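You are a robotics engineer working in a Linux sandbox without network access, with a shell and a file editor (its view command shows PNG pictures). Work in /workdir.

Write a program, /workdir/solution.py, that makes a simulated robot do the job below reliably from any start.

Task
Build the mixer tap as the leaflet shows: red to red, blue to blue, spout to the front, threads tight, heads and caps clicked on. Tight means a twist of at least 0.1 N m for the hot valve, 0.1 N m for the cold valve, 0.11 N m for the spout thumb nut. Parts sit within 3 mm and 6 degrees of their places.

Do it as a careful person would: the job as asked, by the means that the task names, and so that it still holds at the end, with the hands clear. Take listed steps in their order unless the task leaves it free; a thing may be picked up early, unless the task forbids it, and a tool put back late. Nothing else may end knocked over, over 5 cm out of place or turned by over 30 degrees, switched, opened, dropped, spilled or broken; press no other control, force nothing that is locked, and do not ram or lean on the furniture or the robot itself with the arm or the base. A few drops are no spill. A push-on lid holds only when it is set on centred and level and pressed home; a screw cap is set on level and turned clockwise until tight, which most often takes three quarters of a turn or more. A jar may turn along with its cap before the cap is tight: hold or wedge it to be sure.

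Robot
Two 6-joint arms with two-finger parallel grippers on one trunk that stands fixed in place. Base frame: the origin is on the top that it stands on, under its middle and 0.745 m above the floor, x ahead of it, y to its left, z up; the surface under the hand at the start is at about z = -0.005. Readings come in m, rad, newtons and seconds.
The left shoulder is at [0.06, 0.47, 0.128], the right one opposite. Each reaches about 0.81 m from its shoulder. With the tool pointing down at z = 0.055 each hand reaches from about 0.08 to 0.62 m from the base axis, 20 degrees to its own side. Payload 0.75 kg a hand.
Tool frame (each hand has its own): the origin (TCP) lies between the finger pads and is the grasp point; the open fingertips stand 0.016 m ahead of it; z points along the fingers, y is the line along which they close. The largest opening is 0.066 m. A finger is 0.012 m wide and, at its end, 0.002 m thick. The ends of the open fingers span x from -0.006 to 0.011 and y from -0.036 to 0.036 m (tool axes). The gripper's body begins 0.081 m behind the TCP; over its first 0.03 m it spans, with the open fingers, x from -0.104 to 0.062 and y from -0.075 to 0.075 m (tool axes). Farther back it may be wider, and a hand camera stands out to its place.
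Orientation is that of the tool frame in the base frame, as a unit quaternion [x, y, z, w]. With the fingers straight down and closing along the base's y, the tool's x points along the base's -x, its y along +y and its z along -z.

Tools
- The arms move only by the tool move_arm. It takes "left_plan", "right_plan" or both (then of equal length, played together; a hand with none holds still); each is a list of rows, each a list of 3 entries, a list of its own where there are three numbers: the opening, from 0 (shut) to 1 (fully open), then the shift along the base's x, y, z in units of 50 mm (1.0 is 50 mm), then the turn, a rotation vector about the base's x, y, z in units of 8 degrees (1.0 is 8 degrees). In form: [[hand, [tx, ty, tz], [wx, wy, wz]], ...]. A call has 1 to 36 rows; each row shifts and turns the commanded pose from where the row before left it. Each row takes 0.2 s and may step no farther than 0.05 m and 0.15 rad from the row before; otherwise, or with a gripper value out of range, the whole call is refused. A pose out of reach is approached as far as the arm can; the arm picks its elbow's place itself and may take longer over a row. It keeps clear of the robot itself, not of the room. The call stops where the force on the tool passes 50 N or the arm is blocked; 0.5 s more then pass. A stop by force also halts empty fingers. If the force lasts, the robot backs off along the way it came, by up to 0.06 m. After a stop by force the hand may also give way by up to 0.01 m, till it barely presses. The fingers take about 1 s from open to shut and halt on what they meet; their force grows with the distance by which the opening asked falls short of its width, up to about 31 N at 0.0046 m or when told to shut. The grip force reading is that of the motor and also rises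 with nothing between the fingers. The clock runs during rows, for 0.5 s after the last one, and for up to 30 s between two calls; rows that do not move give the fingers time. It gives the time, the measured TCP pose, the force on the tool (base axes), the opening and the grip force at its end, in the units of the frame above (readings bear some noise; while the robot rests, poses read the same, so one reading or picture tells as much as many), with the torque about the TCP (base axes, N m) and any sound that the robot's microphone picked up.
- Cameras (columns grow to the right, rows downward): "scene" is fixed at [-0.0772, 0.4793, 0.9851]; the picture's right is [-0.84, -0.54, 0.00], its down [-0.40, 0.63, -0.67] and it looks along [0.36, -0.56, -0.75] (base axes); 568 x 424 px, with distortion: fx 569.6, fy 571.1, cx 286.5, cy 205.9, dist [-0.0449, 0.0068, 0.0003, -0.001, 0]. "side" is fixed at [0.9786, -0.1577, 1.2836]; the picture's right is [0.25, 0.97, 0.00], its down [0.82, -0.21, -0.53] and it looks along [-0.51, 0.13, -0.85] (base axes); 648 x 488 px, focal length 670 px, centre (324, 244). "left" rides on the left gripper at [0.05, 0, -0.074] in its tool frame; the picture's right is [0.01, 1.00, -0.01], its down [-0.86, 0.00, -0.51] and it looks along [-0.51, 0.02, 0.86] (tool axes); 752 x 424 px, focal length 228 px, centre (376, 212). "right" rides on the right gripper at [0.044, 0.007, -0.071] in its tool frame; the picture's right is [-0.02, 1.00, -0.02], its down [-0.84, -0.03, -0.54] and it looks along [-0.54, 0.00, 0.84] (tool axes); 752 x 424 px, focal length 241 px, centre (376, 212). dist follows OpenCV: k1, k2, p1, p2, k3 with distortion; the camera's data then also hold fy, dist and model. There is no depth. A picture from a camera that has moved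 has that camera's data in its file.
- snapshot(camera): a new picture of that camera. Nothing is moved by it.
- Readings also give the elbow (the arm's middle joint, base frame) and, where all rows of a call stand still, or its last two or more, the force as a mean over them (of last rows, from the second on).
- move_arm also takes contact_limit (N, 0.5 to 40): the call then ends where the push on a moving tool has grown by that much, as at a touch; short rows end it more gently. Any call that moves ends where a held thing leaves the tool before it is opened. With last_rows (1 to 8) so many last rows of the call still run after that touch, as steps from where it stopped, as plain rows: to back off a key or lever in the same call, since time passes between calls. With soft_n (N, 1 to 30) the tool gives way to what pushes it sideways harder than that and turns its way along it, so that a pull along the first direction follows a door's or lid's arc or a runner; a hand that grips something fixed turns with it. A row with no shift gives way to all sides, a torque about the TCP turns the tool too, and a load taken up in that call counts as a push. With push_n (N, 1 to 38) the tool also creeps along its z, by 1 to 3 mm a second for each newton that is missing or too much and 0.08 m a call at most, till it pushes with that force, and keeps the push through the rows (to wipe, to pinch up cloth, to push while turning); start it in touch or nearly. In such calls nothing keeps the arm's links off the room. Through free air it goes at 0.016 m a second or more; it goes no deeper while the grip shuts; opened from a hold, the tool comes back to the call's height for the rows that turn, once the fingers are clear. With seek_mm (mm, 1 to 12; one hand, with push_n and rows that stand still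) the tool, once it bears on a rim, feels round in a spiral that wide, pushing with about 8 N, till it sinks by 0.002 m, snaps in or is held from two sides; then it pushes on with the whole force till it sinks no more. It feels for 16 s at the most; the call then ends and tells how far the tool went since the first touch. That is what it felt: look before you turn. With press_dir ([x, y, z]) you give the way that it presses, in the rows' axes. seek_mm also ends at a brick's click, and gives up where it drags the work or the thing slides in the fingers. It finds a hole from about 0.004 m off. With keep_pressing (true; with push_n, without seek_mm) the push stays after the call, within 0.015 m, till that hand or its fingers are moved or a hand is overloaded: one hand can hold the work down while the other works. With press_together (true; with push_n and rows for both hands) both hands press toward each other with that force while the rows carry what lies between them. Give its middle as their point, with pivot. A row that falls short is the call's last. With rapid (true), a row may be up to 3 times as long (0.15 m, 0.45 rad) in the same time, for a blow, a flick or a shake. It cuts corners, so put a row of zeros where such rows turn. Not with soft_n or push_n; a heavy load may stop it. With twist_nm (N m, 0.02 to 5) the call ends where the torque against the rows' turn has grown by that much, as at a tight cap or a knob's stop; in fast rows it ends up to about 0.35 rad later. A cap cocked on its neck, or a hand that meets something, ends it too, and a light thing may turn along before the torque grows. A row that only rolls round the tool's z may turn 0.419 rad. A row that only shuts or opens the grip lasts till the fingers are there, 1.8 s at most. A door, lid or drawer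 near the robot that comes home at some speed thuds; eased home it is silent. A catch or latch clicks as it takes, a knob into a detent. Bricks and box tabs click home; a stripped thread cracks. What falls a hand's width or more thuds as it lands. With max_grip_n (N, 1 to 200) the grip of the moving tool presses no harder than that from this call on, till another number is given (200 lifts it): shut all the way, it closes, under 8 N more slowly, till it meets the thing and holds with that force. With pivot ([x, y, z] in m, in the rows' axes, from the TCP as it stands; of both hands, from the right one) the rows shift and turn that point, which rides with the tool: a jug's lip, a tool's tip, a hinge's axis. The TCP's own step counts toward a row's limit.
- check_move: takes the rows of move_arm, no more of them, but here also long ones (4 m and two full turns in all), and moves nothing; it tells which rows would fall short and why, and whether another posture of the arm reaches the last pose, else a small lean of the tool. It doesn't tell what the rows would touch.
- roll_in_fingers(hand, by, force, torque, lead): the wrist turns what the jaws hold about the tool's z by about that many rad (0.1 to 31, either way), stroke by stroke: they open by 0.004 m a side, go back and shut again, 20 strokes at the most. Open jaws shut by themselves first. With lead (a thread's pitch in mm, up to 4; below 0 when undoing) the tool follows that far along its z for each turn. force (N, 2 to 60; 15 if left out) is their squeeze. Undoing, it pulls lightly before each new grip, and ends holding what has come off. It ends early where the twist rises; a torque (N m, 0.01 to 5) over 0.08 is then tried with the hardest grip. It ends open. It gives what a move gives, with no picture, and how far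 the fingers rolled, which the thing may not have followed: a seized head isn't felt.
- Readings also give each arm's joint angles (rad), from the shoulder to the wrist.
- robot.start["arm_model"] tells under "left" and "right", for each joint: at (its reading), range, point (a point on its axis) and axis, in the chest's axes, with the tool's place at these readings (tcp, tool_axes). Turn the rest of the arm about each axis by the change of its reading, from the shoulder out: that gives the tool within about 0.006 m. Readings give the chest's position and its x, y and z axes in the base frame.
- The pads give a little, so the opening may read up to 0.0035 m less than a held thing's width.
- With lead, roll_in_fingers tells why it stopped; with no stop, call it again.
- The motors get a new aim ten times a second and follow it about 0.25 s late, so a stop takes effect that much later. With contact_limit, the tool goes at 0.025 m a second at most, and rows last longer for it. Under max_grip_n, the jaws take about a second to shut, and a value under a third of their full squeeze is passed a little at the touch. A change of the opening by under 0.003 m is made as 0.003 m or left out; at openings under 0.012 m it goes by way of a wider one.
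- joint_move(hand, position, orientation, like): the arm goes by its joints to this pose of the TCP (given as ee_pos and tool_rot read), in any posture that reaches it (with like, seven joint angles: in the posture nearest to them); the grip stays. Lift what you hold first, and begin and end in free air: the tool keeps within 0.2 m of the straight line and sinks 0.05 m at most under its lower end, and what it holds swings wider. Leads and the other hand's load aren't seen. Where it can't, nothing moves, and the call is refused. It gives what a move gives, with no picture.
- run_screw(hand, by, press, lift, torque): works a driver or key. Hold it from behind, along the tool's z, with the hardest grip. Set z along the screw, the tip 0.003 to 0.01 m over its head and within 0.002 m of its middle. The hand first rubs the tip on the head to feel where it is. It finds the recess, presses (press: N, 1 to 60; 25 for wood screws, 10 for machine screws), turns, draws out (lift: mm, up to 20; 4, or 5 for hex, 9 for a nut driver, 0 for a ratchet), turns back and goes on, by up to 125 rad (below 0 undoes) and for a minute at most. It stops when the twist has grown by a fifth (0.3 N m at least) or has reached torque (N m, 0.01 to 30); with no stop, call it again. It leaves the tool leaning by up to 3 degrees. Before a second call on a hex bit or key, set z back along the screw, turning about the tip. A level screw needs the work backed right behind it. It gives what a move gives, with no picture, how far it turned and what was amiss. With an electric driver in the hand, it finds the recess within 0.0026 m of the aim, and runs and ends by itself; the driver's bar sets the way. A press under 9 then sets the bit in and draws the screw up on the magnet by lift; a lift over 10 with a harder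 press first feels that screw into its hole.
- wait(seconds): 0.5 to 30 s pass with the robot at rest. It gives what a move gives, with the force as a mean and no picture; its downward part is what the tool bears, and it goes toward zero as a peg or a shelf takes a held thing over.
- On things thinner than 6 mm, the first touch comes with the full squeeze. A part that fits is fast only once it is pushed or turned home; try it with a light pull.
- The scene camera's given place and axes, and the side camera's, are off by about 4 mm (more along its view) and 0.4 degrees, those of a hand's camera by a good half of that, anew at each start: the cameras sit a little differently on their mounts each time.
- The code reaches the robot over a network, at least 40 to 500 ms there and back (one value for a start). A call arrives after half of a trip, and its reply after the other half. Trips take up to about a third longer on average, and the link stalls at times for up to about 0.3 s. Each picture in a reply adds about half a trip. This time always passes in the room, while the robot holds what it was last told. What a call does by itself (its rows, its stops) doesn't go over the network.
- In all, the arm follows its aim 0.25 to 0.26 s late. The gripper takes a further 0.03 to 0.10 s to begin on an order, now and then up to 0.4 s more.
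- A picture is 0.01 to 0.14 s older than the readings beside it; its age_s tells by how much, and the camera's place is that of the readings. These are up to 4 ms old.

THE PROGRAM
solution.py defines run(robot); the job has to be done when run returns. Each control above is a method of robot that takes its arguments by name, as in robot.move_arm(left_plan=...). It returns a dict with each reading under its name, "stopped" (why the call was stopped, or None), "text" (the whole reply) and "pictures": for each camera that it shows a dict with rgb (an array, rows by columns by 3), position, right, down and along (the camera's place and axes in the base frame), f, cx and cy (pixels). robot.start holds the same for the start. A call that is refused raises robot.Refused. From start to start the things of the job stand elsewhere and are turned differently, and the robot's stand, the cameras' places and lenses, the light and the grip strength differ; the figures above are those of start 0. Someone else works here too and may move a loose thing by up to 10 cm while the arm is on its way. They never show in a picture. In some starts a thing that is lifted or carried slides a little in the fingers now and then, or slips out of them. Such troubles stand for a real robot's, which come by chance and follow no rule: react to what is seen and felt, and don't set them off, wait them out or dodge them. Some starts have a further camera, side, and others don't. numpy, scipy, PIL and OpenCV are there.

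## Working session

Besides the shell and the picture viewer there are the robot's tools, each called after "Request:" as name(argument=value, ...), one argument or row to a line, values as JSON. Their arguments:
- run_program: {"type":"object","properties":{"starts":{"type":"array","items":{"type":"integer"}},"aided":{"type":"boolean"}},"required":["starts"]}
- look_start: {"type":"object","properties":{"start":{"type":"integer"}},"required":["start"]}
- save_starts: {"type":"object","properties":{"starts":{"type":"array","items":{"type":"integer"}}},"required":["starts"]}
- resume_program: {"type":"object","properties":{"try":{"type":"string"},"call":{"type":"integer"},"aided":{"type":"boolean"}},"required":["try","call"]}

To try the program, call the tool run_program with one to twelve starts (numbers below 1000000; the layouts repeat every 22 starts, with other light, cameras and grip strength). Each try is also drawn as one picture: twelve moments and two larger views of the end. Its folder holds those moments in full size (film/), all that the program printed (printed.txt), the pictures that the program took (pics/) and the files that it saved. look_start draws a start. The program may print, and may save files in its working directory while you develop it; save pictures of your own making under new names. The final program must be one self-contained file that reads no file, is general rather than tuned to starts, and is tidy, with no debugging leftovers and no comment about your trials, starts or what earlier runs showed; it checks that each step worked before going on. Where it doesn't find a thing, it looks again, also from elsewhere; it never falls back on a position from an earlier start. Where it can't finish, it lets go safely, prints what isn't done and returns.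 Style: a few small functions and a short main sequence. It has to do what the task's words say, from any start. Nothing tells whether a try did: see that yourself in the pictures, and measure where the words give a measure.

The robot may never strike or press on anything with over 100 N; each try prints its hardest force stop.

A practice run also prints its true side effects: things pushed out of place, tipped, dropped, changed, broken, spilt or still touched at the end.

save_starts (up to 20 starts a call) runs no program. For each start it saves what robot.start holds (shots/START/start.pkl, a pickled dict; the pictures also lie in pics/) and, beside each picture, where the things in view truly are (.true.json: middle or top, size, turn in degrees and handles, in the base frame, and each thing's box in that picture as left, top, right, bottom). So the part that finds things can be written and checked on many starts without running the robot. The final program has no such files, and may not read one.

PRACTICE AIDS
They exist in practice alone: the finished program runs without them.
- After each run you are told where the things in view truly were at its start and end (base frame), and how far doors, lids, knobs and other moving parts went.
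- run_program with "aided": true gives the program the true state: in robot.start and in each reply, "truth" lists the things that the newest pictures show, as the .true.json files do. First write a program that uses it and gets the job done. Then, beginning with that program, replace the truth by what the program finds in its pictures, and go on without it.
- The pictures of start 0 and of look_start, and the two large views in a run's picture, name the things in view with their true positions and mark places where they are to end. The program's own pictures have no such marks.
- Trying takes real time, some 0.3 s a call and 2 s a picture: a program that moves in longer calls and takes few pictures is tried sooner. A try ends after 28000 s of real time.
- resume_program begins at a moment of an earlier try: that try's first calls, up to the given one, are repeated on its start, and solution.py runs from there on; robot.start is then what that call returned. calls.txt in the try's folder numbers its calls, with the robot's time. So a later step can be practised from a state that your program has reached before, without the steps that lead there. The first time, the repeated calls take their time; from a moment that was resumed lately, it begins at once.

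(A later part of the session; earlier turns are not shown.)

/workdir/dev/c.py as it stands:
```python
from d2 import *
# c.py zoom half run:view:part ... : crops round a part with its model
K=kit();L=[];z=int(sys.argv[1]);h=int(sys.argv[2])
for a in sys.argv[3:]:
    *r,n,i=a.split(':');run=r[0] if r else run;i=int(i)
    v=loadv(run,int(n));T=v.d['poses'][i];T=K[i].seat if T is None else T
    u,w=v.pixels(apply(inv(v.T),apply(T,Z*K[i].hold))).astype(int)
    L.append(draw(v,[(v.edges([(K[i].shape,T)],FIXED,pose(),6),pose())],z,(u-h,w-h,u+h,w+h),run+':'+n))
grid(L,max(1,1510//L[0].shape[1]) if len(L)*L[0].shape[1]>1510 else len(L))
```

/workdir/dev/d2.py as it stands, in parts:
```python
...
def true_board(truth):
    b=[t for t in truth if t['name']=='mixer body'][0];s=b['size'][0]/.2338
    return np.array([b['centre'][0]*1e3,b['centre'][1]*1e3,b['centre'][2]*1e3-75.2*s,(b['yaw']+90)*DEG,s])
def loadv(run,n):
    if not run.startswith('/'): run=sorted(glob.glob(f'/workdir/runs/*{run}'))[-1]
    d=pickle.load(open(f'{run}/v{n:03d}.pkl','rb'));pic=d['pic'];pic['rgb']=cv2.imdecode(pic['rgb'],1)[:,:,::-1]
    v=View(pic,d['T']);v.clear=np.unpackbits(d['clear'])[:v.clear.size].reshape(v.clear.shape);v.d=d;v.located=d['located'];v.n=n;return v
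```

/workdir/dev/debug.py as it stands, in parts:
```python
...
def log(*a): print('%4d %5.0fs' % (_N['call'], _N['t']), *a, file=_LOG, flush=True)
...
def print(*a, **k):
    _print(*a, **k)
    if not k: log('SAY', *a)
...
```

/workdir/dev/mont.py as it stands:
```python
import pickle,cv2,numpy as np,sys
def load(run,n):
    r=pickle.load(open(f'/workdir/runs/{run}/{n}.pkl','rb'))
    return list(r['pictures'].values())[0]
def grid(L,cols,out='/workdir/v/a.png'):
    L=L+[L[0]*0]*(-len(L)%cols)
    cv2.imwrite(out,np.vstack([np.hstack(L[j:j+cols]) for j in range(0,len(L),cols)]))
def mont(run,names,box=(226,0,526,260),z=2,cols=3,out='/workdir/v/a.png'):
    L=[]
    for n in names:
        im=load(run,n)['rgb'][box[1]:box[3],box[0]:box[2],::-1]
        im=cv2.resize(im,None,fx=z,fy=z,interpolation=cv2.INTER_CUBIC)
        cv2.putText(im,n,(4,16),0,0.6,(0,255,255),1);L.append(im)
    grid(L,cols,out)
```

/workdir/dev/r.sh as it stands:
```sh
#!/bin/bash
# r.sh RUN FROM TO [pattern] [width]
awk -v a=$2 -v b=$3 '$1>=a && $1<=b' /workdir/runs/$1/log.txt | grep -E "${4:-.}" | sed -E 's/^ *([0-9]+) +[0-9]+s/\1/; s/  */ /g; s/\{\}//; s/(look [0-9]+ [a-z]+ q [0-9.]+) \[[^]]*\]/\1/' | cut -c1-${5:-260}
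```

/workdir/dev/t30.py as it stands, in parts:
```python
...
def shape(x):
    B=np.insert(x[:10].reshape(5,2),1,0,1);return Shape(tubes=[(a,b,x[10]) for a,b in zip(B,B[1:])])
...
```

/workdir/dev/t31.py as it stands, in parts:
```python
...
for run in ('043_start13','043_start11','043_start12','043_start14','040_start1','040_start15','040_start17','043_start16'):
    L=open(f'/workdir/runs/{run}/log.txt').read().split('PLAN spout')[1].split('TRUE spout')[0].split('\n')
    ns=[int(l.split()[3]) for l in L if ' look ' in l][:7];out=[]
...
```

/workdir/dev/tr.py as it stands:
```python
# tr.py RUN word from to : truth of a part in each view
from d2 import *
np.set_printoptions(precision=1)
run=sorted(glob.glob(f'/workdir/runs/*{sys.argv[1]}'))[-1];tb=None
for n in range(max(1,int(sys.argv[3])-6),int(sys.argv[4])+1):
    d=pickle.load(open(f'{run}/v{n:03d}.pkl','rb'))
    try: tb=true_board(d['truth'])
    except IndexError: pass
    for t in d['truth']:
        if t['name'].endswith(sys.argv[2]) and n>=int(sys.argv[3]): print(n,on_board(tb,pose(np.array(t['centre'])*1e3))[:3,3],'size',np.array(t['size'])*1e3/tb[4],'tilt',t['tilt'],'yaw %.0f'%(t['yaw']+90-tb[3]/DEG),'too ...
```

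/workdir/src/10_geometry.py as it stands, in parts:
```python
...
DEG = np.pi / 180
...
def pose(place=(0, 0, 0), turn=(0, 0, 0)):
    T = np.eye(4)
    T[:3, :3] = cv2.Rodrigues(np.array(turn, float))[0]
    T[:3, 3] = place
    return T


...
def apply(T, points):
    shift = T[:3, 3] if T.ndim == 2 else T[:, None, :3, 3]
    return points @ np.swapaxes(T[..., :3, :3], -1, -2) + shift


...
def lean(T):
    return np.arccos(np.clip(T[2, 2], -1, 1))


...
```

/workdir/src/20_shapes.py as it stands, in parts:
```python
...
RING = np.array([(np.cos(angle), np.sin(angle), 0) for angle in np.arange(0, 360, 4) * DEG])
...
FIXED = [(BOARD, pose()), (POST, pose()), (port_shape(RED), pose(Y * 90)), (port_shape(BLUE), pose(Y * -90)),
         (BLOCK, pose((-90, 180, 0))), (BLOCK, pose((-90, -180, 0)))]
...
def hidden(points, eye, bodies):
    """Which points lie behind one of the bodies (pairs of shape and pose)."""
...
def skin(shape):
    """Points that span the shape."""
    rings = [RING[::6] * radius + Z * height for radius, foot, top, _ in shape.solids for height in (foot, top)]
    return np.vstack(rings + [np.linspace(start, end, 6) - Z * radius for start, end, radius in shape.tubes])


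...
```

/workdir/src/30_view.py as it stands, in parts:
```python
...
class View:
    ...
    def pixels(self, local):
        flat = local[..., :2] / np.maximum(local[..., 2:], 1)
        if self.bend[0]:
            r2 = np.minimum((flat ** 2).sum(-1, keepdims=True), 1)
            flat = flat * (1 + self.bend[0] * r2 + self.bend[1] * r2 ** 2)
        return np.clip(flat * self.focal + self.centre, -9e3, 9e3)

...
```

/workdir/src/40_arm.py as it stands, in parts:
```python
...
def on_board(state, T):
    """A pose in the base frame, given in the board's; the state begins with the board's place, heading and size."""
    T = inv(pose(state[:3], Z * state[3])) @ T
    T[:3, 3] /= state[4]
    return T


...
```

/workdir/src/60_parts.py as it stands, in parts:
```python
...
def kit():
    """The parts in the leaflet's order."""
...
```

View /workdir/v/a.png

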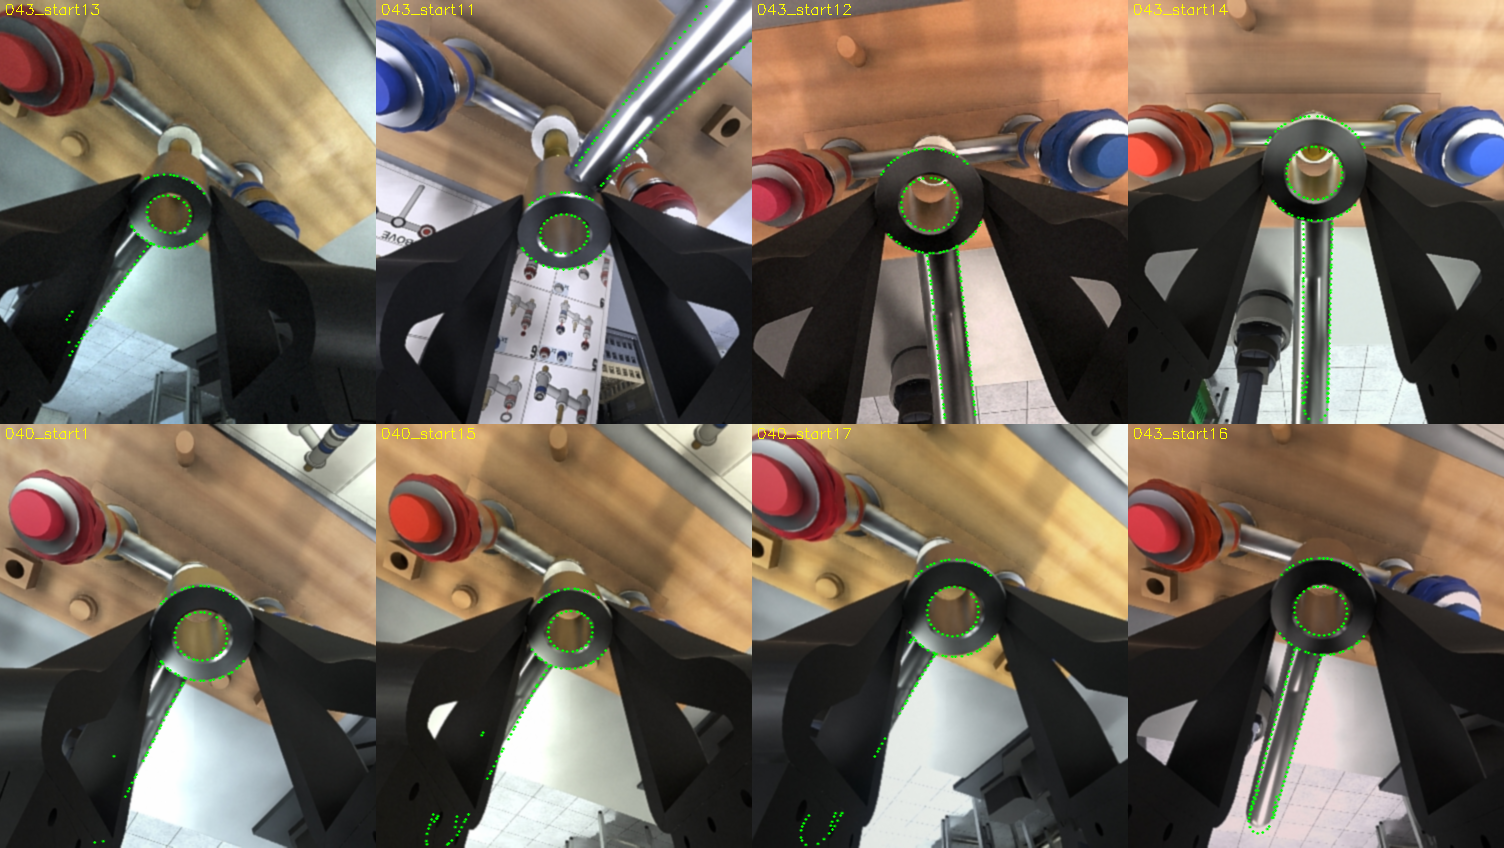

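```bash
cd /workdir/dev; cat > t32.py <<'E'
# true tilt of held parts at the three inspections, and the tilt the estimate added
from d2 import *
import re
K=kit();names=[p.name for p in K];R={}
for run in sorted(sum((glob.glob(f'/workdir/runs/{a}*') for a in sys.argv[1:]),[])):
    part=None;tb=None
    for l in open(run+'/log.txt'):
        if ' look ' in l: n=int(l.split()[3])
        if ' PLAN ' in l:
            part=K[names.index(l.split('PLAN ')[1].split(' [')[0])];rec=[];first=None
        if ' inspect ' in l and part:
            d=pickle.load(open(f'{run}/v{n:03d}.pkl','rb'));T=d['poses'][K.index(part)]
            try: tb=true_board(d['truth'])
            except IndexError: pass
            C=[(norm(on_board(tb,pose(np.array(t['centre'])*1e3))[:3,3]-T[:3,3]),t['tilt']) for t in d['truth'] if t['name'].endswith(part.name.split()[-1])]
            (a,b),(c,e)=[map(float,m) for m in re.findall(r'lean (\S+) to (-?\d+)',l)[:2]]
            if first is None: first=a*np.array([np.cos(b*DEG),np.sin(b*DEG)])
            rec.append(min(C)[1] if C else -1);add=c*np.array([np.cos(e*DEG),np.sin(e*DEG)])-first
        if ' sink ' in l and part:
            R.setdefault(part.name.split()[-1],[]).append('%s(%.0f,%.0f)'%('/'.join(map(str,rec)),*add));part=None
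for k,v in R.items(): print(k,*v)
E
python t32.py 039 040 043 | sed 's/-0,/0,/g; s/-0)/0)/g'
```

```text
seal 29/4/3(-4,-2) 11/3/1(-1,10) 33/2/2(-5,0) 32/1/0(-1,-1) 33/2/2(-2,0) 32/1/1(-2,1) 31/2/1(-3,0) 180/178/179(-1,0) 29/2/2(-2,-2) 33/3/2(1,0) 29/2/1(-2,1) 24/6/4(-3,5) 29/2/1(-1,-3) 27/2/2(-1,4) 31/1/1(-3,1) 30/3/3(-3,0) 30/1/1(-2,-2) 32/3/3(-2,0) 26/3/2(-9,5) 28/7/4(-2,-7) 27/3/2(-4,5) 31/3/2(-3,-1) 31/1/1(0,1) 29/2/2(-2,-2) 29/3/2(-6,-4) 27/2/1(-6,4) 32/2/1(-3,1) 11/2/2(-6,9) 31/3/2(-6,2) 24/3/3(-3,-7) 32/2/1(-1,0)
valve 105/1/1(-2,-4) 63/3/2(-1,0) 104/1/0(0,0) 91/2/1(1,1) 90/1/6(-2,0) 105/2/1(1,3) 105/0/1(1,0) 90/1/1(2,0) 104/2/0(2,0) 104/0/0(1,0) 104/0/1(0,0) 104/1/1(-1,0) 104/1/0(-4,3) 89/1/2(0,0) 105/1/0(0,0) 90/1/1(0,-1) 105/2/1(2,0) 104/1/1(0,0) 104/0/0(0,-1) 104/1/0(1,0) 105/0/2(-1,0) 104/2/3(-1,0) 104/1/1(1,0) 104/1/1(1,2) 62/1/1(0,-1) 104/2/0(3,-1) 105/1/1(0,0) 105/0/1(-1,0) 90/1/1(0,0)
shroud 0/0/1(0,0) 0/1/2(0,1) 1/2/2(-2,0) 0/1/0(0,0) 0/0/1(-1,1) 0/1/1(-1,0) 1/1/1(1,1) 0/2/1(0,0) 1/1/2(-1,1) 0/1/1(-1,0) 0/2/1(0,0) 1/0/0(-1,-1) 1/2/1(0,-1) 0/0/1(0,0) 1/1/1(-1,0) 1/1/0(-1,0) 0/1/0(0,0) 1/1/0(-1,-1) 1/0/0(-1,0) 0/1/0(0,-1) 0/1/2(-2,1) 3/1/1(4,-1)
head 1/1/2(-1,1) 1/1/2(1,1) 0/1/1(-1,0) 1/1/0(0,1) 1/5/5(1,0) 1/0/2(-3,0) 0/1/2(0,-1) 0/0/1(1,0) 1/0/1(-2,0) 0/1/1(0,1) 1/2/2(3,0) 1/2/1(-1,0) 0/1/1(2,0) 1/1/1(-1,-1) 1/2/3(3,-1) 1/1/2(0,-1) 0/0/1(-2,2) 1/8/6(-2,1) 17/2/2(2,-2) 0/0/1(-1,0) 1/1/0(0,-1) 0/1/2(2,-1) 0/0/1(-2,0) 1/0/1(1,0) 1/1/1(1,0) 0/1/8(-8,1) 0/0/0(0,0)
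cap 1/0/0(0,0) 0/4/4(4,0) 0/4/3(4,0) 0/1/2(2,1) 0/1/1(1,-1) 1/1/1(1,0) 0/3/3(-1,-1) 1/0/0(0,0) 1/1/1(1,0) 0/1/1(0,0) 1/1/1(1,-1) 1/0/1(0,0) 1/1/1(1,0) 1/1/1(1,0) 1/1/1(1,0) 1/1/1(1,0) 1/1/1(0,0) 0/1/2(2,0) 0/5/6(5,0) 0/1/1(1,0) 0/2/2(1,0) 1/0/1(1,0)
bearing 1/2/1(0,0) 0/2/2(-1,1) 0/2/2(-1,0) 0/1/1(-1,0) 0/2/1(-1,-1) 0/1/2(0,1) 0/2/2(-1,1) 0/3/3(-2,0) 0/2/1(0,0) 0/3/4(-4,1) 0/2/3(-2,0)
spout 7/5/2(7,0) 2/4/2(1,0) 2/4/5(8,-2) 3/4/1(2,-1) 3/1/1(3,-1) 4/4/1(3,-2) 6/1/1(-7,1) 1/3/5(7,-4) 2/3/3(7,0) 1/3/4(10,1) 3/7/9(-4,3) 16/9/8(-4,-3) 16/14/13(-10,1)
nut 1/2/1(1,1) 0/2/1(1,1) 1/1/0(-3,1) 0/1/1(-1,0) 0/1/1(0,0) 0/1/1(0,0) 1/1/1(0,-1) 1/2/2(1,0) 1/3/3(-2,0)
```

```bash
cd /workdir; for a in "043_start12 cold" "043_start14 hot" "043_start16 cold"; do set -- $a; N=$(grep -m1 "PLAN $2 head" runs/$1/log.txt | awk '{print $1}'); echo "== $1"; dev/r.sh $1 $N $((N+52)) "sink|grip|SAY|inspect|!|PLAN|TRUE|FINAL" 190; done
```

```text
== 043_start12
843 FINAL hot head [ -0.2 89.1 146.6] foot 130.5 tilt 4 yaw 233
843 PLAN cold head [81.0 138.0 -0.3 lean 1.6 to 105] cost 7.7 left hand [-12.5 0.0 -1.4 lean 50.0 to 0] q [-0.5 0.8 1.3 -1. 1.1 1.8] to [0.0 -90.0 127.0 lean 0.0 to 0] 1.2s
856 grip 0.0 {'max_grip_n': 200} -> 47.5 29.9 tool [ 77.9 134.4 10.9] scale 1.020
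858 inspect [-12.5 -0.1 -1.1 lean 50.2 to 1] -> [-13.0 -0.3 -2.0 lean 48.7 to 2] q 0.51 0.43 open 47.5 at [77.1 141.4 38.0 lean 1.5 to 29]
863 inspect [-13.0 -0.3 -2.0 lean 48.7 to 2] -> [-13.1 0.0 -1.8 lean 49.9 to 0] q 0.50 0.55 open 47.5 at [2.3 -88.2 179.9 lean 1.6 to -102]
865 inspect [-13.1 0.0 -1.8 lean 49.9 to 0] -> [-13.2 0.2 -1.8 lean 50.0 to -0] q 0.75 0.55 open 47.5 at [-0.5 -90.0 147.3 lean 1.1 to -66]
871 sink -0.2 -0.3 16.8 | 0.3 -0.8 16.8 | 0.3 -1.1 16.7 | -0.7 1.4 16.3
873 inspect [-13.2 0.2 -1.8 lean 50.0 to -0] -> [-13.4 0.2 -1.8 lean 50.6 to 0] q 0.58 0.61 open 47.5 at [0.9 -90.2 166.4 lean 0.2 to -49]
879 inspect [-13.4 0.2 -1.8 lean 50.6 to 0] -> [-13.4 0.2 -1.8 lean 50.7 to 0] q 0.72 0.51 open 47.5 at [-0.1 -90.0 149.2 lean 0.1 to -87]
887 sink -0.0 0.2 18.3 | 0.5 -0.7 16.8 | 0.6 -1.0 17.0 | -0.3 1.0 19.7
889 inspect [-13.4 0.2 -1.8 lean 50.7 to 0] -> [-13.6 0.2 -1.8 lean 51.3 to 0] q 0.56 0.57 open 47.5 at [2.4 -88.4 170.5 lean 0.2 to 95]
894 inspect [-13.6 0.2 -1.8 lean 51.3 to 0] -> [-13.6 0.3 -1.8 lean 51.4 to 0] q 0.72 0.55 open 47.5 at [0.3 -89.9 148.2 lean 0.3 to -110]
== 043_start14
836 TRUE cold shroud [ -0.4 -91.6 110.4] foot 99.2 tilt 0 yaw -74
836 FINAL cold shroud [ -0.4 -91.6 110.4] foot 99.2 tilt 0 yaw -74
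836 PLAN hot head [24.5 148.8 -0.5 lean 1.0 to 99] cost 1.8 left hand [1.9 0.0 -5.2 lean 20.0 to 180] q [-0.7 0.5 1.6 -0.4 1.1 -1.4] to [0.0 90.0 127.0 lean 0.0 to 0] 1.8s
851 grip 0.0 {'max_grip_n': 200} -> 47.2 33.1 tool [ 23.9 148.8 3.8] scale 1.017
853 inspect [1.8 -0.1 -4.7 lean 20.1 to 179] -> [0.2 0.1 -4.5 lean 19.2 to -178] q 0.64 0.70 open 47.2 at [22.5 148.2 42.0 lean 1.7 to 25]
857 inspect [0.2 0.1 -4.5 lean 19.2 to -178] -> [-0.4 0.2 -4.6 lean 18.2 to -177] q 0.71 0.74 open 47.2 at [-3.1 89.0 179.1 lean 1.1 to 15]
861 inspect [-0.4 0.2 -4.6 lean 18.2 to -177] -> [-0.5 0.2 -4.6 lean 18.0 to -177] q 0.70 0.72 open 47.2 at [-0.6 89.7 150.3 lean 0.4 to -52]
869 sink 0.1 -0.2 17.4 | 0.0 -0.3 15.7 | 0.0 -0.4 15.7 | -0.5 1.7 16.7
871 inspect [-0.5 0.2 -4.6 lean 18.0 to -177] -> [-0.8 0.3 -4.6 lean 17.6 to -176] q 0.72 0.71 open 47.2 at [0.4 90.7 167.6 lean 0.4 to 68]
876 inspect [-0.8 0.3 -4.6 lean 17.6 to -176] -> [-0.8 0.4 -4.6 lean 17.5 to -176] q 0.70 0.70 open 47.2 at [-0.7 90.8 150.1 lean 0.2 to -64]
== 043_start16
823 FINAL hot head [ 0.9 89.8 141.9] foot 125.9 tilt 0 yaw 43
823 PLAN cold head [4.8 -176.1 0.1 lean 0.6 to -160] cost 1.2 right hand [1.9 0.0 -5.2 lean 20.0 to 180] q [0.7 0.3 1.9 0.3 1.2 0.9] to [0.0 -90.0 127.0 lean 0.0 to 0] 1.8s
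836 grip 0.0 {'max_grip_n': 200} -> 46.7 33.2 tool [ 4. -176.1 4.9] scale 1.000
838 inspect [2.2 0.0 -4.5 lean 20.2 to -180] -> [1.7 -0.1 -5.2 lean 19.3 to 178] q 0.72 0.71 open 46.7 at [2.6 -176.2 42.4 lean 1.1 to 3]
842 inspect [1.7 -0.1 -5.2 lean 19.3 to 178] -> [5.7 -0.0 -1.8 lean 28.6 to 178] q 0.63 0.77 open 46.7 at [2.6 -86.8 181.4 lean 9.2 to -134]
848 inspect [5.7 -0.0 -1.8 lean 28.6 to 178] -> [5.8 0.0 -1.7 lean 28.7 to 179] q 0.64 0.82 open 46.7 at [-0.8 -90.5 149.4 lean 0.1 to -151]
858 sink 0.3 -0.1 18.5 | 0.3 -0.2 18.4 | 0.2 -0.2 18.2 | -0.2 -0.4 18.4
860 inspect [5.8 0.0 -1.7 lean 28.7 to 179] -> [5.0 0.0 -2.9 lean 27.2 to 179] q 0.78 0.70 open 46.7 at [0.3 -88.9 154.0 lean 1.9 to 42]
862 inspect [5.0 0.0 -2.9 lean 27.2 to 179] -> [4.8 -0.0 -3.0 lean 26.8 to 179] q 0.64 0.80 open 46.7 at [-0.5 -90.3 146.4 lean 1.8 to 40]
868 sink 0.3 0.4 18.2 | 0.0 -0.0 17.3 | -0.0 -0.2 17.3 | -1.3 -1.8 19.1
870 inspect [4.8 -0.0 -3.0 lean 26.8 to 179] -> [5.4 -0.0 -4.0 lean 26.2 to 179] q 0.62 0.69 open 46.7 at [-1.5 -91.9 158.2 lean 1.5 to 40]
873 inspect [5.4 -0.0 -4.0 lean 26.2 to 179] -> [4.7 -0.0 -3.4 lean 26.4 to 179] q 0.62 0.79 open 46.7 at [-0.2 -91.4 150.5 lean 0.4 to 90]
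```

```bash
cd /workdir/dev; cat > t33.py <<'E'
# true slides in the fingers, and the estimate's error at the last inspection
from d2 import *
np.set_printoptions(precision=1)
K=kit();names=[p.name for p in K];E={}
for run in sorted(sum((glob.glob(f'/workdir/runs/{a}*') for a in sys.argv[1:]),[])):
    part=None;tb=None
    for l in open(run+'/log.txt'):
        if ' look ' in l: n=int(l.split()[3])
        if ' PLAN ' in l: part=K[names.index(l.split('PLAN ')[1].split(' [')[0])];rec=[]
        if ' inspect ' in l and part:
            d=pickle.load(open(f'{run}/v{n:03d}.pkl','rb'));T=d['poses'][K.index(part)]
            try: tb=true_board(d['truth'])
            except IndexError: pass
            m=apply(T,np.array((-69.5,0,32.5)) if part.shape.tubes else Z*skin(part.shape)[:,2].max()/2)
            C=[(on_board(tb,pose(np.array(t['centre'])*1e3))[:3,3],t['tilt']) for t in d['truth'] if t['name'].endswith(part.name.split()[-1])]
            if C: c,t=min(C,key=lambda c:norm(c[0]-m));rec.append((n,apply(inv(d['tool']),c),apply(inv(d['tool']),m),t,lean(T)/DEG))
        if ' sink ' in l and part and rec:
            E.setdefault(part.name.split()[-1],[]).append(rec[-1][2]-rec[-1][1])
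            if norm(rec[-1][1]-rec[0][1])>2.5 or rec[-1][3]>3 and not part.shape.tubes: print(run[-11:],part.name,*['v%d %s est%s %d/%.0f'%r for r in rec])
            part=None
for k,v in E.items(): print(k,np.mean(v,0),np.std(v,0))
E
python t33.py 038 039 040 043 | sed -E 's/\[ +/[/g; s/ +/ /g'
```

```text
/038_start1 thumb nut v144 [2.8 2.5 -7. ] est[2.6 -0. -5.8] 0/1 v145 [3.3 0.8 -6.8] est[3. 0.1 -6.2] 1/1 v146 [4.1 0.1 -7. ] est[3. 0.1 -6.2] 2/0
/038_start2 bearing v59 [4.7 3.2 -4.8] est[2.2 0.1 -3.6] 0/2 v60 [2.1 0.8 -4.7] est[2.3 0. -3.7] 1/1 v61 [2.9 0.5 -4.7] est[2.3 -0. -3.7] 3/1
/038_start4 bearing v49 [1. 2.1 -4.3] est[1.6 0.2 -3.4] 0/1 v50 [2.2 0.5 -5.3] est[1.4 0.1 -3.1] 2/0 v51 [3. 0.4 -5.5] est[1.4 -0. -3.1] 2/1
/038_start4 thumb nut v61 [1. 1.9 -5.2] est[1.8 0. -6.2] 0/1 v62 [1.2 -0.5 -4.5] est[1.8 0.1 -6.2] 1/0 v63 [1.2 -0.6 -5. ] est[1.9 0.1 -6.1] 1/1
039_start10 hot valve v41 [8.8 -0.7 -4.9] est[7.7 -0. -6.2] 105/107 v42 [6.4 0.2 -5.5] est[7.7 0. -6.2] 1/0 v43 [6.6 0.2 -5.9] est[7.6 0. -6.3] 1/1
039_start10 hot shroud v81 [3.2 -2.6 -7.6] est[0.5 -0. -6.7] 0/1 v82 [2.6 -1.3 -6.6] est[0.3 -0.1 -6.5] 0/0 v83 [3.1 -0.8 -3.1] est[1.4 -0.2 -5.2] 1/2
039_start10 cold cap v117 [3.4 -1.3 -0.3] est[2.7 0.2 0.3] 0/4 v118 [1.9 -0.6 0.1] est[3.1 0.2 0.1] 4/0 v119 [2.7 -0.7 -0.3] est[3.1 0.2 0.1] 4/0
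039_start10 thumb nut v140 [4. 0.9 -6. ] est[1.7 -0.1 -6.1] 1/2 v141 [1.8 0.7 -5.3] est[1.7 0.1 -6.2] 2/0 v142 [1.9 0.6 -4.6] est[1.7 0.1 -6.2] 1/0
039_start15 hot valve v56 [7.2 -1.1 -6.2] est[5.1 -0. -6.4] 104/105 v57 [5.4 0.6 -7.2] est[4.9 -0.1 -6.1] 1/1 v58 [4.5 -0.3 -6.3] est[4.9 -0.1 -6.3] 0/1
039_start15 thumb nut v186 [1. -0.6 21.8] est[2.8 0.1 -7.4] 1/1 v187 [0.8 1. 37.5] est[2.6 0. -7.3] 1/0 v188 [0. 0.2 9.5] est[2.7 0. -7.2] 0/0
/039_start9 cold seal v43 [2.4 -17.4 -0.7] est[3. -16.1 -1.5] 180/1 v44 [2.3 -16.7 -1. ] est[3.1 -16. -1.6] 178/1 v45 [2.2 -16.7 -0.8] est[4.3 -15.8 -1.6] 179/1
/039_start9 hot valve v55 [6.5 3.3 -6.7] est[5.5 -0.1 -7. ] 90/92 v56 [4. 1.1 -7.8] est[6.3 -0.2 -5.6] 1/5 v57 [5.4 0.1 -8.8] est[5.1 -0.1 -6.5] 6/3
/039_start9 cold valve v70 [-3.5 -0.8 -6.1] est[-1.2 -0.1 -6.4] 105/107 v71 [-1.5 -0.4 -8.5] est[-1. 0.3 -6.8] 2/1 v72 [-1.2 -0.6 -8.3] est[-1.1 0.3 -6.8] 1/1
/039_start9 hot head v97 [3.1 -0.7 -12. ] est[5. 0. -10.6] 1/3 v98 [3.6 -0.2 -9.3] est[5.7 0. -8.8] 5/0 v99 [4.2 -1. -9.3] est[5.7 -0. -8.6] 5/0
/039_start9 thumb nut v161 [2.4 -6. -5. ] est[3.3 -0.1 -6.2] 0/1 v162 [2.5 -0.9 -4.5] est[3.3 0.1 -6.3] 1/1 v163 [2.4 -0.7 -5.3] est[3.3 0.2 -6.4] 1/0
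/040_start1 hot valve v41 [10.8 -1.5 -10.6] est[5.5 0. -7.1] 105/106 v42 [5.8 -1.7 -6.4] est[5.5 -0.1 -6.8] 0/1 v43 [5.3 -0.5 -6.4] est[5.4 -0. -6.7] 1/1
/040_start1 cold valve v58 [8.6 2.4 -9.4] est[6. -0.1 -7.2] 90/92 v59 [6. 0.5 -5.6] est[5.9 0. -7.1] 1/1 v60 [6.5 -0.2 -6. ] est[5.9 0.1 -7.1] 1/1
040_start11 cold seal v29 [4.1 -15.1 -2.8] est[4. -15.8 -4.9] 24/29 v30 [3.5 -15.6 -2.9] est[4.1 -15.7 -5. ] 6/2 v31 [3.6 -15.7 -2.9] est[5. -15.6 -4.8] 4/1
040_start11 hot valve v41 [5.1 1.8 -4.3] est[6.1 -0.1 -5.5] 104/103 v42 [5.1 -1.4 -5.3] est[6.1 0. -5.2] 2/2 v43 [5.1 -1. -5.3] est[6.2 -0. -5.5] 0/1
040_start11 hot valve v58 [4.7 2.6 -6. ] est[5.1 0. -6.3] 104/104 v59 [4.4 -1.1 -6.3] est[5.3 0.1 -6.5] 0/1 v60 [4.1 -1.2 -7.1] est[5.2 0. -6.7] 0/1
040_start15 cold valve v58 [6.3 1.9 -6.5] est[5.3 0.1 -7.6] 89/91 v59 [4.9 0.4 -6.4] est[5.1 0.1 -7.5] 1/1 v60 [4.9 -0.4 -6.6] est[5.1 0.1 -7.6] 2/0
040_start17 hot seal v14 [4.3 -17.5 -4. ] est[3.2 -16. -3.6] 32/33 v15 [1.7 -17.3 -1.1] est[3.2 -16. -3.6] 3/0 v16 [2.5 -16.9 -0.9] est[3.4 -16. -3.7] 3/0
043_start11 hot seal v16 [2.1 15.1 1.6] est[3.6 15.6 -0.3] 28/30 v17 [2.6 15.5 -0.7] est[3.7 15.9 -1.9] 7/3 v18 [2.7 15.5 -0.4] est[3.8 15.9 -2.3] 4/1
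043_start11 cold valve v75 [15.1 7.8 -13.6] est[5.8 -0. -7.5] 104/105 v76 [5.5 -0. -7.8] est[5.7 0. -7.4] 1/0 v77 [5.9 0.5 -7.4] est[5.8 0. -7.5] 1/1
043_start11 hot head v103 [4.3 2. -9.9] est[3.4 0.1 -10.2] 0/1 v104 [3.5 -0.8 -8.5] est[3.6 -0. -10.2] 1/1 v105 [4.1 -1. -8.4] est[3.6 -0.1 -10.3] 1/0
043_start11 hot cap v119 [-0.2 0.6 -0.3] est[2. 0. -0.6] 1/1 v120 [2.2 -1.8 0.5] est[2. 0.1 -0.3] 1/0 v121 [1.9 -1.4 -0.3] est[2.1 0.1 -0.4] 1/0
043_start11 bearing v135 [1. -1.5 -5.5] est[2.3 0.3 -3.7] 0/2 v136 [3.5 0.2 -4.8] est[2.1 0.3 -3.5] 2/1 v137 [3. 0.9 -4.1] est[2. 0.2 -3.4] 2/0
043_start12 cold valve v58 [9.5 -2.3 -8.8] est[6.5 -0. -7.2] 104/105 v59 [6.5 -0.6 -6.1] est[6.7 0. -7.4] 1/1 v60 [6.4 -0.1 -6.4] est[6.7 0. -7.4] 0/0
043_start12 cold head v134 [3.5 -0.8 -9.4] est[4.1 -0.3 -9.1] 1/1 v135 [4.4 -0.6 -8.9] est[4.1 -0.3 -9.1] 8/6 v136 [4.3 -0.8 -8.4] est[4.1 -0.3 -9.2] 6/3
043_start13 cold seal v31 [4.4 14.3 1.4] est[3.2 15.3 0.2] 29/31 v32 [2.3 14.6 1.9] est[3.2 15.2 -0.1] 3/1 v33 [1.5 14.3 1. ] est[3.2 15.2 -0.2] 2/0
043_start13 cold valve v58 [11.5 0.1 -11. ] est[5.6 -0.1 -7.7] 104/106 v59 [6.5 -0.3 -9.2] est[5.6 -0. -8. ] 2/1 v60 [5.8 0.3 -9.4] est[5.7 -0. -8.1] 3/1
043_start14 cold valve v60 [11.3 -6.9 -9.4] est[6.1 -0.1 -5.9] 104/106 v61 [6.9 8.1 -14.3] est[5.7 -0.1 -5.5] 1/1 v62 [7.1 7.9 -14.1] est[5.7 -0.1 -5.4] 1/1
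043_start14 hot cap v132 [0.5 0.3 -2.1] est[0.7 -0.1 -1.9] 0/6 v133 [-0.6 -1.1 -1.7] est[0.7 -0.2 -1.8] 5/1 v134 [-0.7 -0.6 -1.8] est[0.8 -0.2 -1.9] 6/0
043_start14 bearing v148 [2.5 -0.4 -4.8] est[1.8 0.2 -3. ] 0/4 v149 [3.4 -0.6 -4. ] est[1.7 0.2 -2.7] 3/1 v150 [2.6 -1.4 -4.4] est[1.7 0.1 -2.7] 4/0
043_start16 cold head v97 [4.2 0.1 -10.7] est[3.6 0.1 -9.9] 0/1 v98 [4. -0.1 -9.8] est[1.9 0.2 -12.3] 1/9 v99 [3.3 -0.4 -9.7] est[1.9 0.2 -12.3] 8/0
043_start16 spout v178 [64.7 0.7 18.8] est[70.6 1.6 6.5] 16/4 v179 [63.1 1.3 22.1] est[70. 2.3 9.4] 14/2 v180 [62.8 2.1 24.2] est[69.8 2.6 10.6] 13/0
/043_start8 hot valve v43 [12.9 -3.6 -3.6] est[7.4 0.1 -5.7] 105/107 v44 [5.2 0.4 -5.6] est[7.2 0.2 -5.8] 1/1 v45 [5.7 0.6 -5.8] est[7.2 0.2 -5.8] 1/1
/043_start8 cold valve v76 [5.4 2.5 -5.9] est[6.2 -0. -6. ] 90/92 v77 [4.9 -0.5 -5.4] est[6.2 -0. -5.7] 1/0 v78 [4.8 -1.1 -4.7] est[6.1 0. -5.8] 1/1
bearing [-0.7 0.1 1.3] [0.5 0.7 0.6]
spout [0.1 0.6 -0.4] [2.6 1.1 5.5]
nut [-0. 0.1 -1.7] [1.1 0.4 4.6]
seal [0.7 -0. -1.4] [0.8 0.6 0.7]
valve [0.2 -0.1 0.3] [0.7 1.6 1.8]
shroud [-1. 0.3 0.9] [1. 0.6 0.9]
head [0.2 0.2 -0.5] [1. 0.6 1. ]
cap [0.9 0.3 -0.9] [0.7 0.5 0.7]
```

```bash
cd /workdir; for a in "043_start12 cold" "043_start14 hot"; do set -- $a; N=$(grep -m1 "PLAN $2 head" runs/$1/log.txt | awk '{print $1}'); dev/r.sh $1 $N $((N+30)) "look" 30 | tr '\n' ' '; done; cd dev; python c.py 2 125 043_start16:97:7 98:7 043_start12:103:7 104:7 043_start14:101:6 103:6; python tr.py 043_start12 "cold tap head" 101 107 | cut -c1-90;  python tr.py 043_start14 "hot tap head" 101 107 | cut -c1-90
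```

```text
848 look 98 left q 0.78 tool [ 850 look 99 left q 0.74 tool [ 858 look 100 left q 0.68 tool  863 look 101 left q 0.91 tool  865 look 102 left q 0.75 tool  873 look 103 left q 0.85 tool  836 look 94 right q 0.75 tool  843 look 95 left q 0.64 tool [ 845 look 96 left q 0.55 tool [ 853 look 97 left q 0.56 tool [ 857 look 98 left q 0.69 tool [ 861 look 99 left q 0.70 tool [ 101 [  4.2 -90.9 195.5] size [47.9 47.9 32.3] tilt 1 yaw 40 tool [  5.7 -94.6 191. ] axes 
102 [  1.3 -92.9 163.2] size [47.9 47.9 32.3] tilt 2 yaw 40 tool [  2.9 -96.5 158.4] axes 
103 [  2.3 -92.9 181.8] size [47.9 47.9 32.3] tilt 1 yaw 40 tool [  4.3 -96.4 177.8] axes 
104 [  1.3 -92.9 165.2] size [47.9 47.9 32.3] tilt 1 yaw 40 tool [  3.2 -96.2 160.7] axes 
105 [  4.2 -90.9 186.7] size [47.9 47.9 32.3] tilt 2 yaw 40 tool [  5.8 -94.5 182.2] axes 
106 [  1.3 -92.9 164.2] size [47.9 47.9 32.3] tilt 2 yaw 40 tool [  3.5 -96.3 159.9] axes 
107 [  4.2 -90.9 185.7] size [47.9 47.9 32.3] tilt 2 yaw 40 tool [  6.3 -94.4 181.5] axes 
101 [  1.1  89.5 166.2] size [47.9 47.9 32.3] tilt 3 yaw 73 tool [  1.4  91.  154.2] axes 
102 [  2.1  89.4 181.8] size [47.9 47.9 32.3] tilt 4 yaw 74 tool [  2.6  90.5 170. ] axes 
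103 [  2.   88.5 166.2] size [47.9 47.9 32.3] tilt 3 yaw 74 tool [  2.5  89.7 154.4] axes 
104 [  2.2  90.4 184.8] size [47.9 47.9 32.3] tilt 4 yaw 74 tool [  3.3  91.  173. ] axes 
105 [  2.   88.5 162.3] size [47.9 47.9 32.3] tilt 4 yaw 73 tool [  2.3  89.9 154.7] axes 
106 [  4.1  89.2 177.9] size [47.9 47.9 32.3] tilt 4 yaw 73 tool [  4.7  90.6 170.7] axes 
107 [  3.1  89.3 165.2] size [47.9 47.9 32.3] tilt 6 yaw 73 tool [  4.1  90.4 158.7] axes 
```

View /workdir/v/a.png

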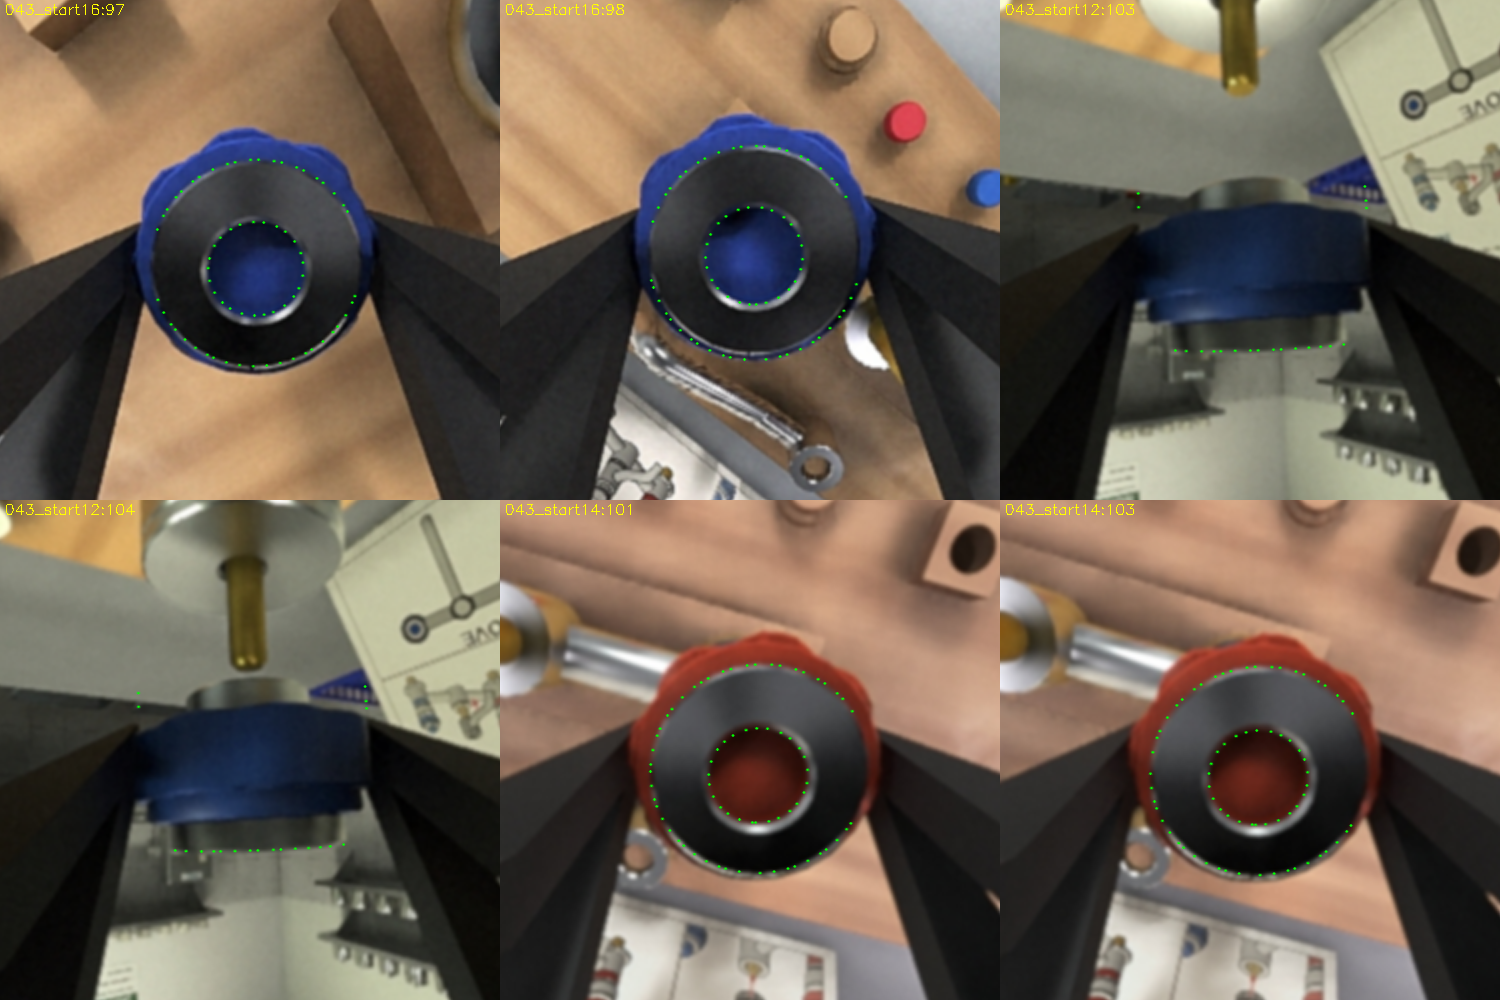

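```bash
cd /workdir/dev; cat > t34.py <<'E'
# nearest low views of each part, rectified, with the model's solids
from d2 import *
K=kit();best={}
for run in sorted(glob.glob('/workdir/runs/043*')+glob.glob('/workdir/runs/040*')):
    for f in sorted(glob.glob(run+'/v*.pkl')):
        d=pickle.load(open(f,'rb'));clear=None
        for i in (4,5,6,7,8,9,10,12):
            T=d['poses'][i]
            if T is None or lean(T)>.1 or not d['located']: continue
            e=apply(inv(T),d['T'][:3,3]);el=np.arctan2(e[2]-10,norm(e[:2]))/DEG;c=apply(inv(d['T'])@T,skin(K[i].shape))
            if el>48 or c[:,2].min()<30: continue
            uv=(c[:,:2]/c[:,2:]*d['pic']['f']+(376,212)).astype(int)
            if (uv<0).any() or (uv>=(752,424)).any(): continue
            if clear is None: clear=np.unpackbits(d['clear'])[:752*424].reshape(424,752)
            if clear[uv[:,1],uv[:,0]].mean()<.8: continue
            if hidden(apply(T,skin(K[i].shape)),d['T'][:3,3],FIXED+[(p.shape,P) for j,(p,P) in enumerate(zip(K,d['poses'])) if j!=i and P is not None]).mean()>.3: continue
            k=(K[i].name.split()[-1],run);s=c[:,2].mean()*(1+el/40)
            if s<best.get(k,(1e9,))[0]: best[k]=(s,run,int(f[-7:-4]),i,el)
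ims=[]
g=np.moveaxis(np.mgrid[35:-35:-.2,-35:35:.2,:1],0,-1)[:,:,0]
for name in ('head','nut','cap'):
    for s,run,n,i,el in sorted(v for k,v in best.items() if k[0]==name)[:4]:
        v=loadv(run,n);T=v.d['poses'][i];c=Z*skin(K[i].shape)[:,2].max()/2;e=apply(inv(T),v.T[:3,3])-c;D=norm(e);e/=D;r=np.cross(Z,e);r/=norm(r);u=np.cross(e,r)
        im=cv2.remap(v.rgb[:,:,::-1].copy(),v.pixels(apply(inv(v.T)@T,g@np.array([u,r,e])+c)).astype(np.float32),None,cv2.INTER_CUBIC).clip(0,255);im=((im/255)**.7*255).astype(np.uint8)
        P=np.vstack([RING[::2]*a+Z*h for a,f,t,_ in K[i].shape.solids for h in (f,t)]);P=P[~hidden(P,e*D+c,[(K[i].shape,pose())])]-c
        for p in P: w=D/(D-p@e);cv2.circle(im,(int(175+5*w*p@r),int(175-5*w*p@u)),1,(0,255,0),-1)
        cv2.putText(im,'%s:%d el %.0f D %.0f'%(run[-11:],n,el,D),(2,12),0,.45,(0,255,255));ims.append(im)
grid(ims,4)
E
python t34.py
```

```text
(no output)
```

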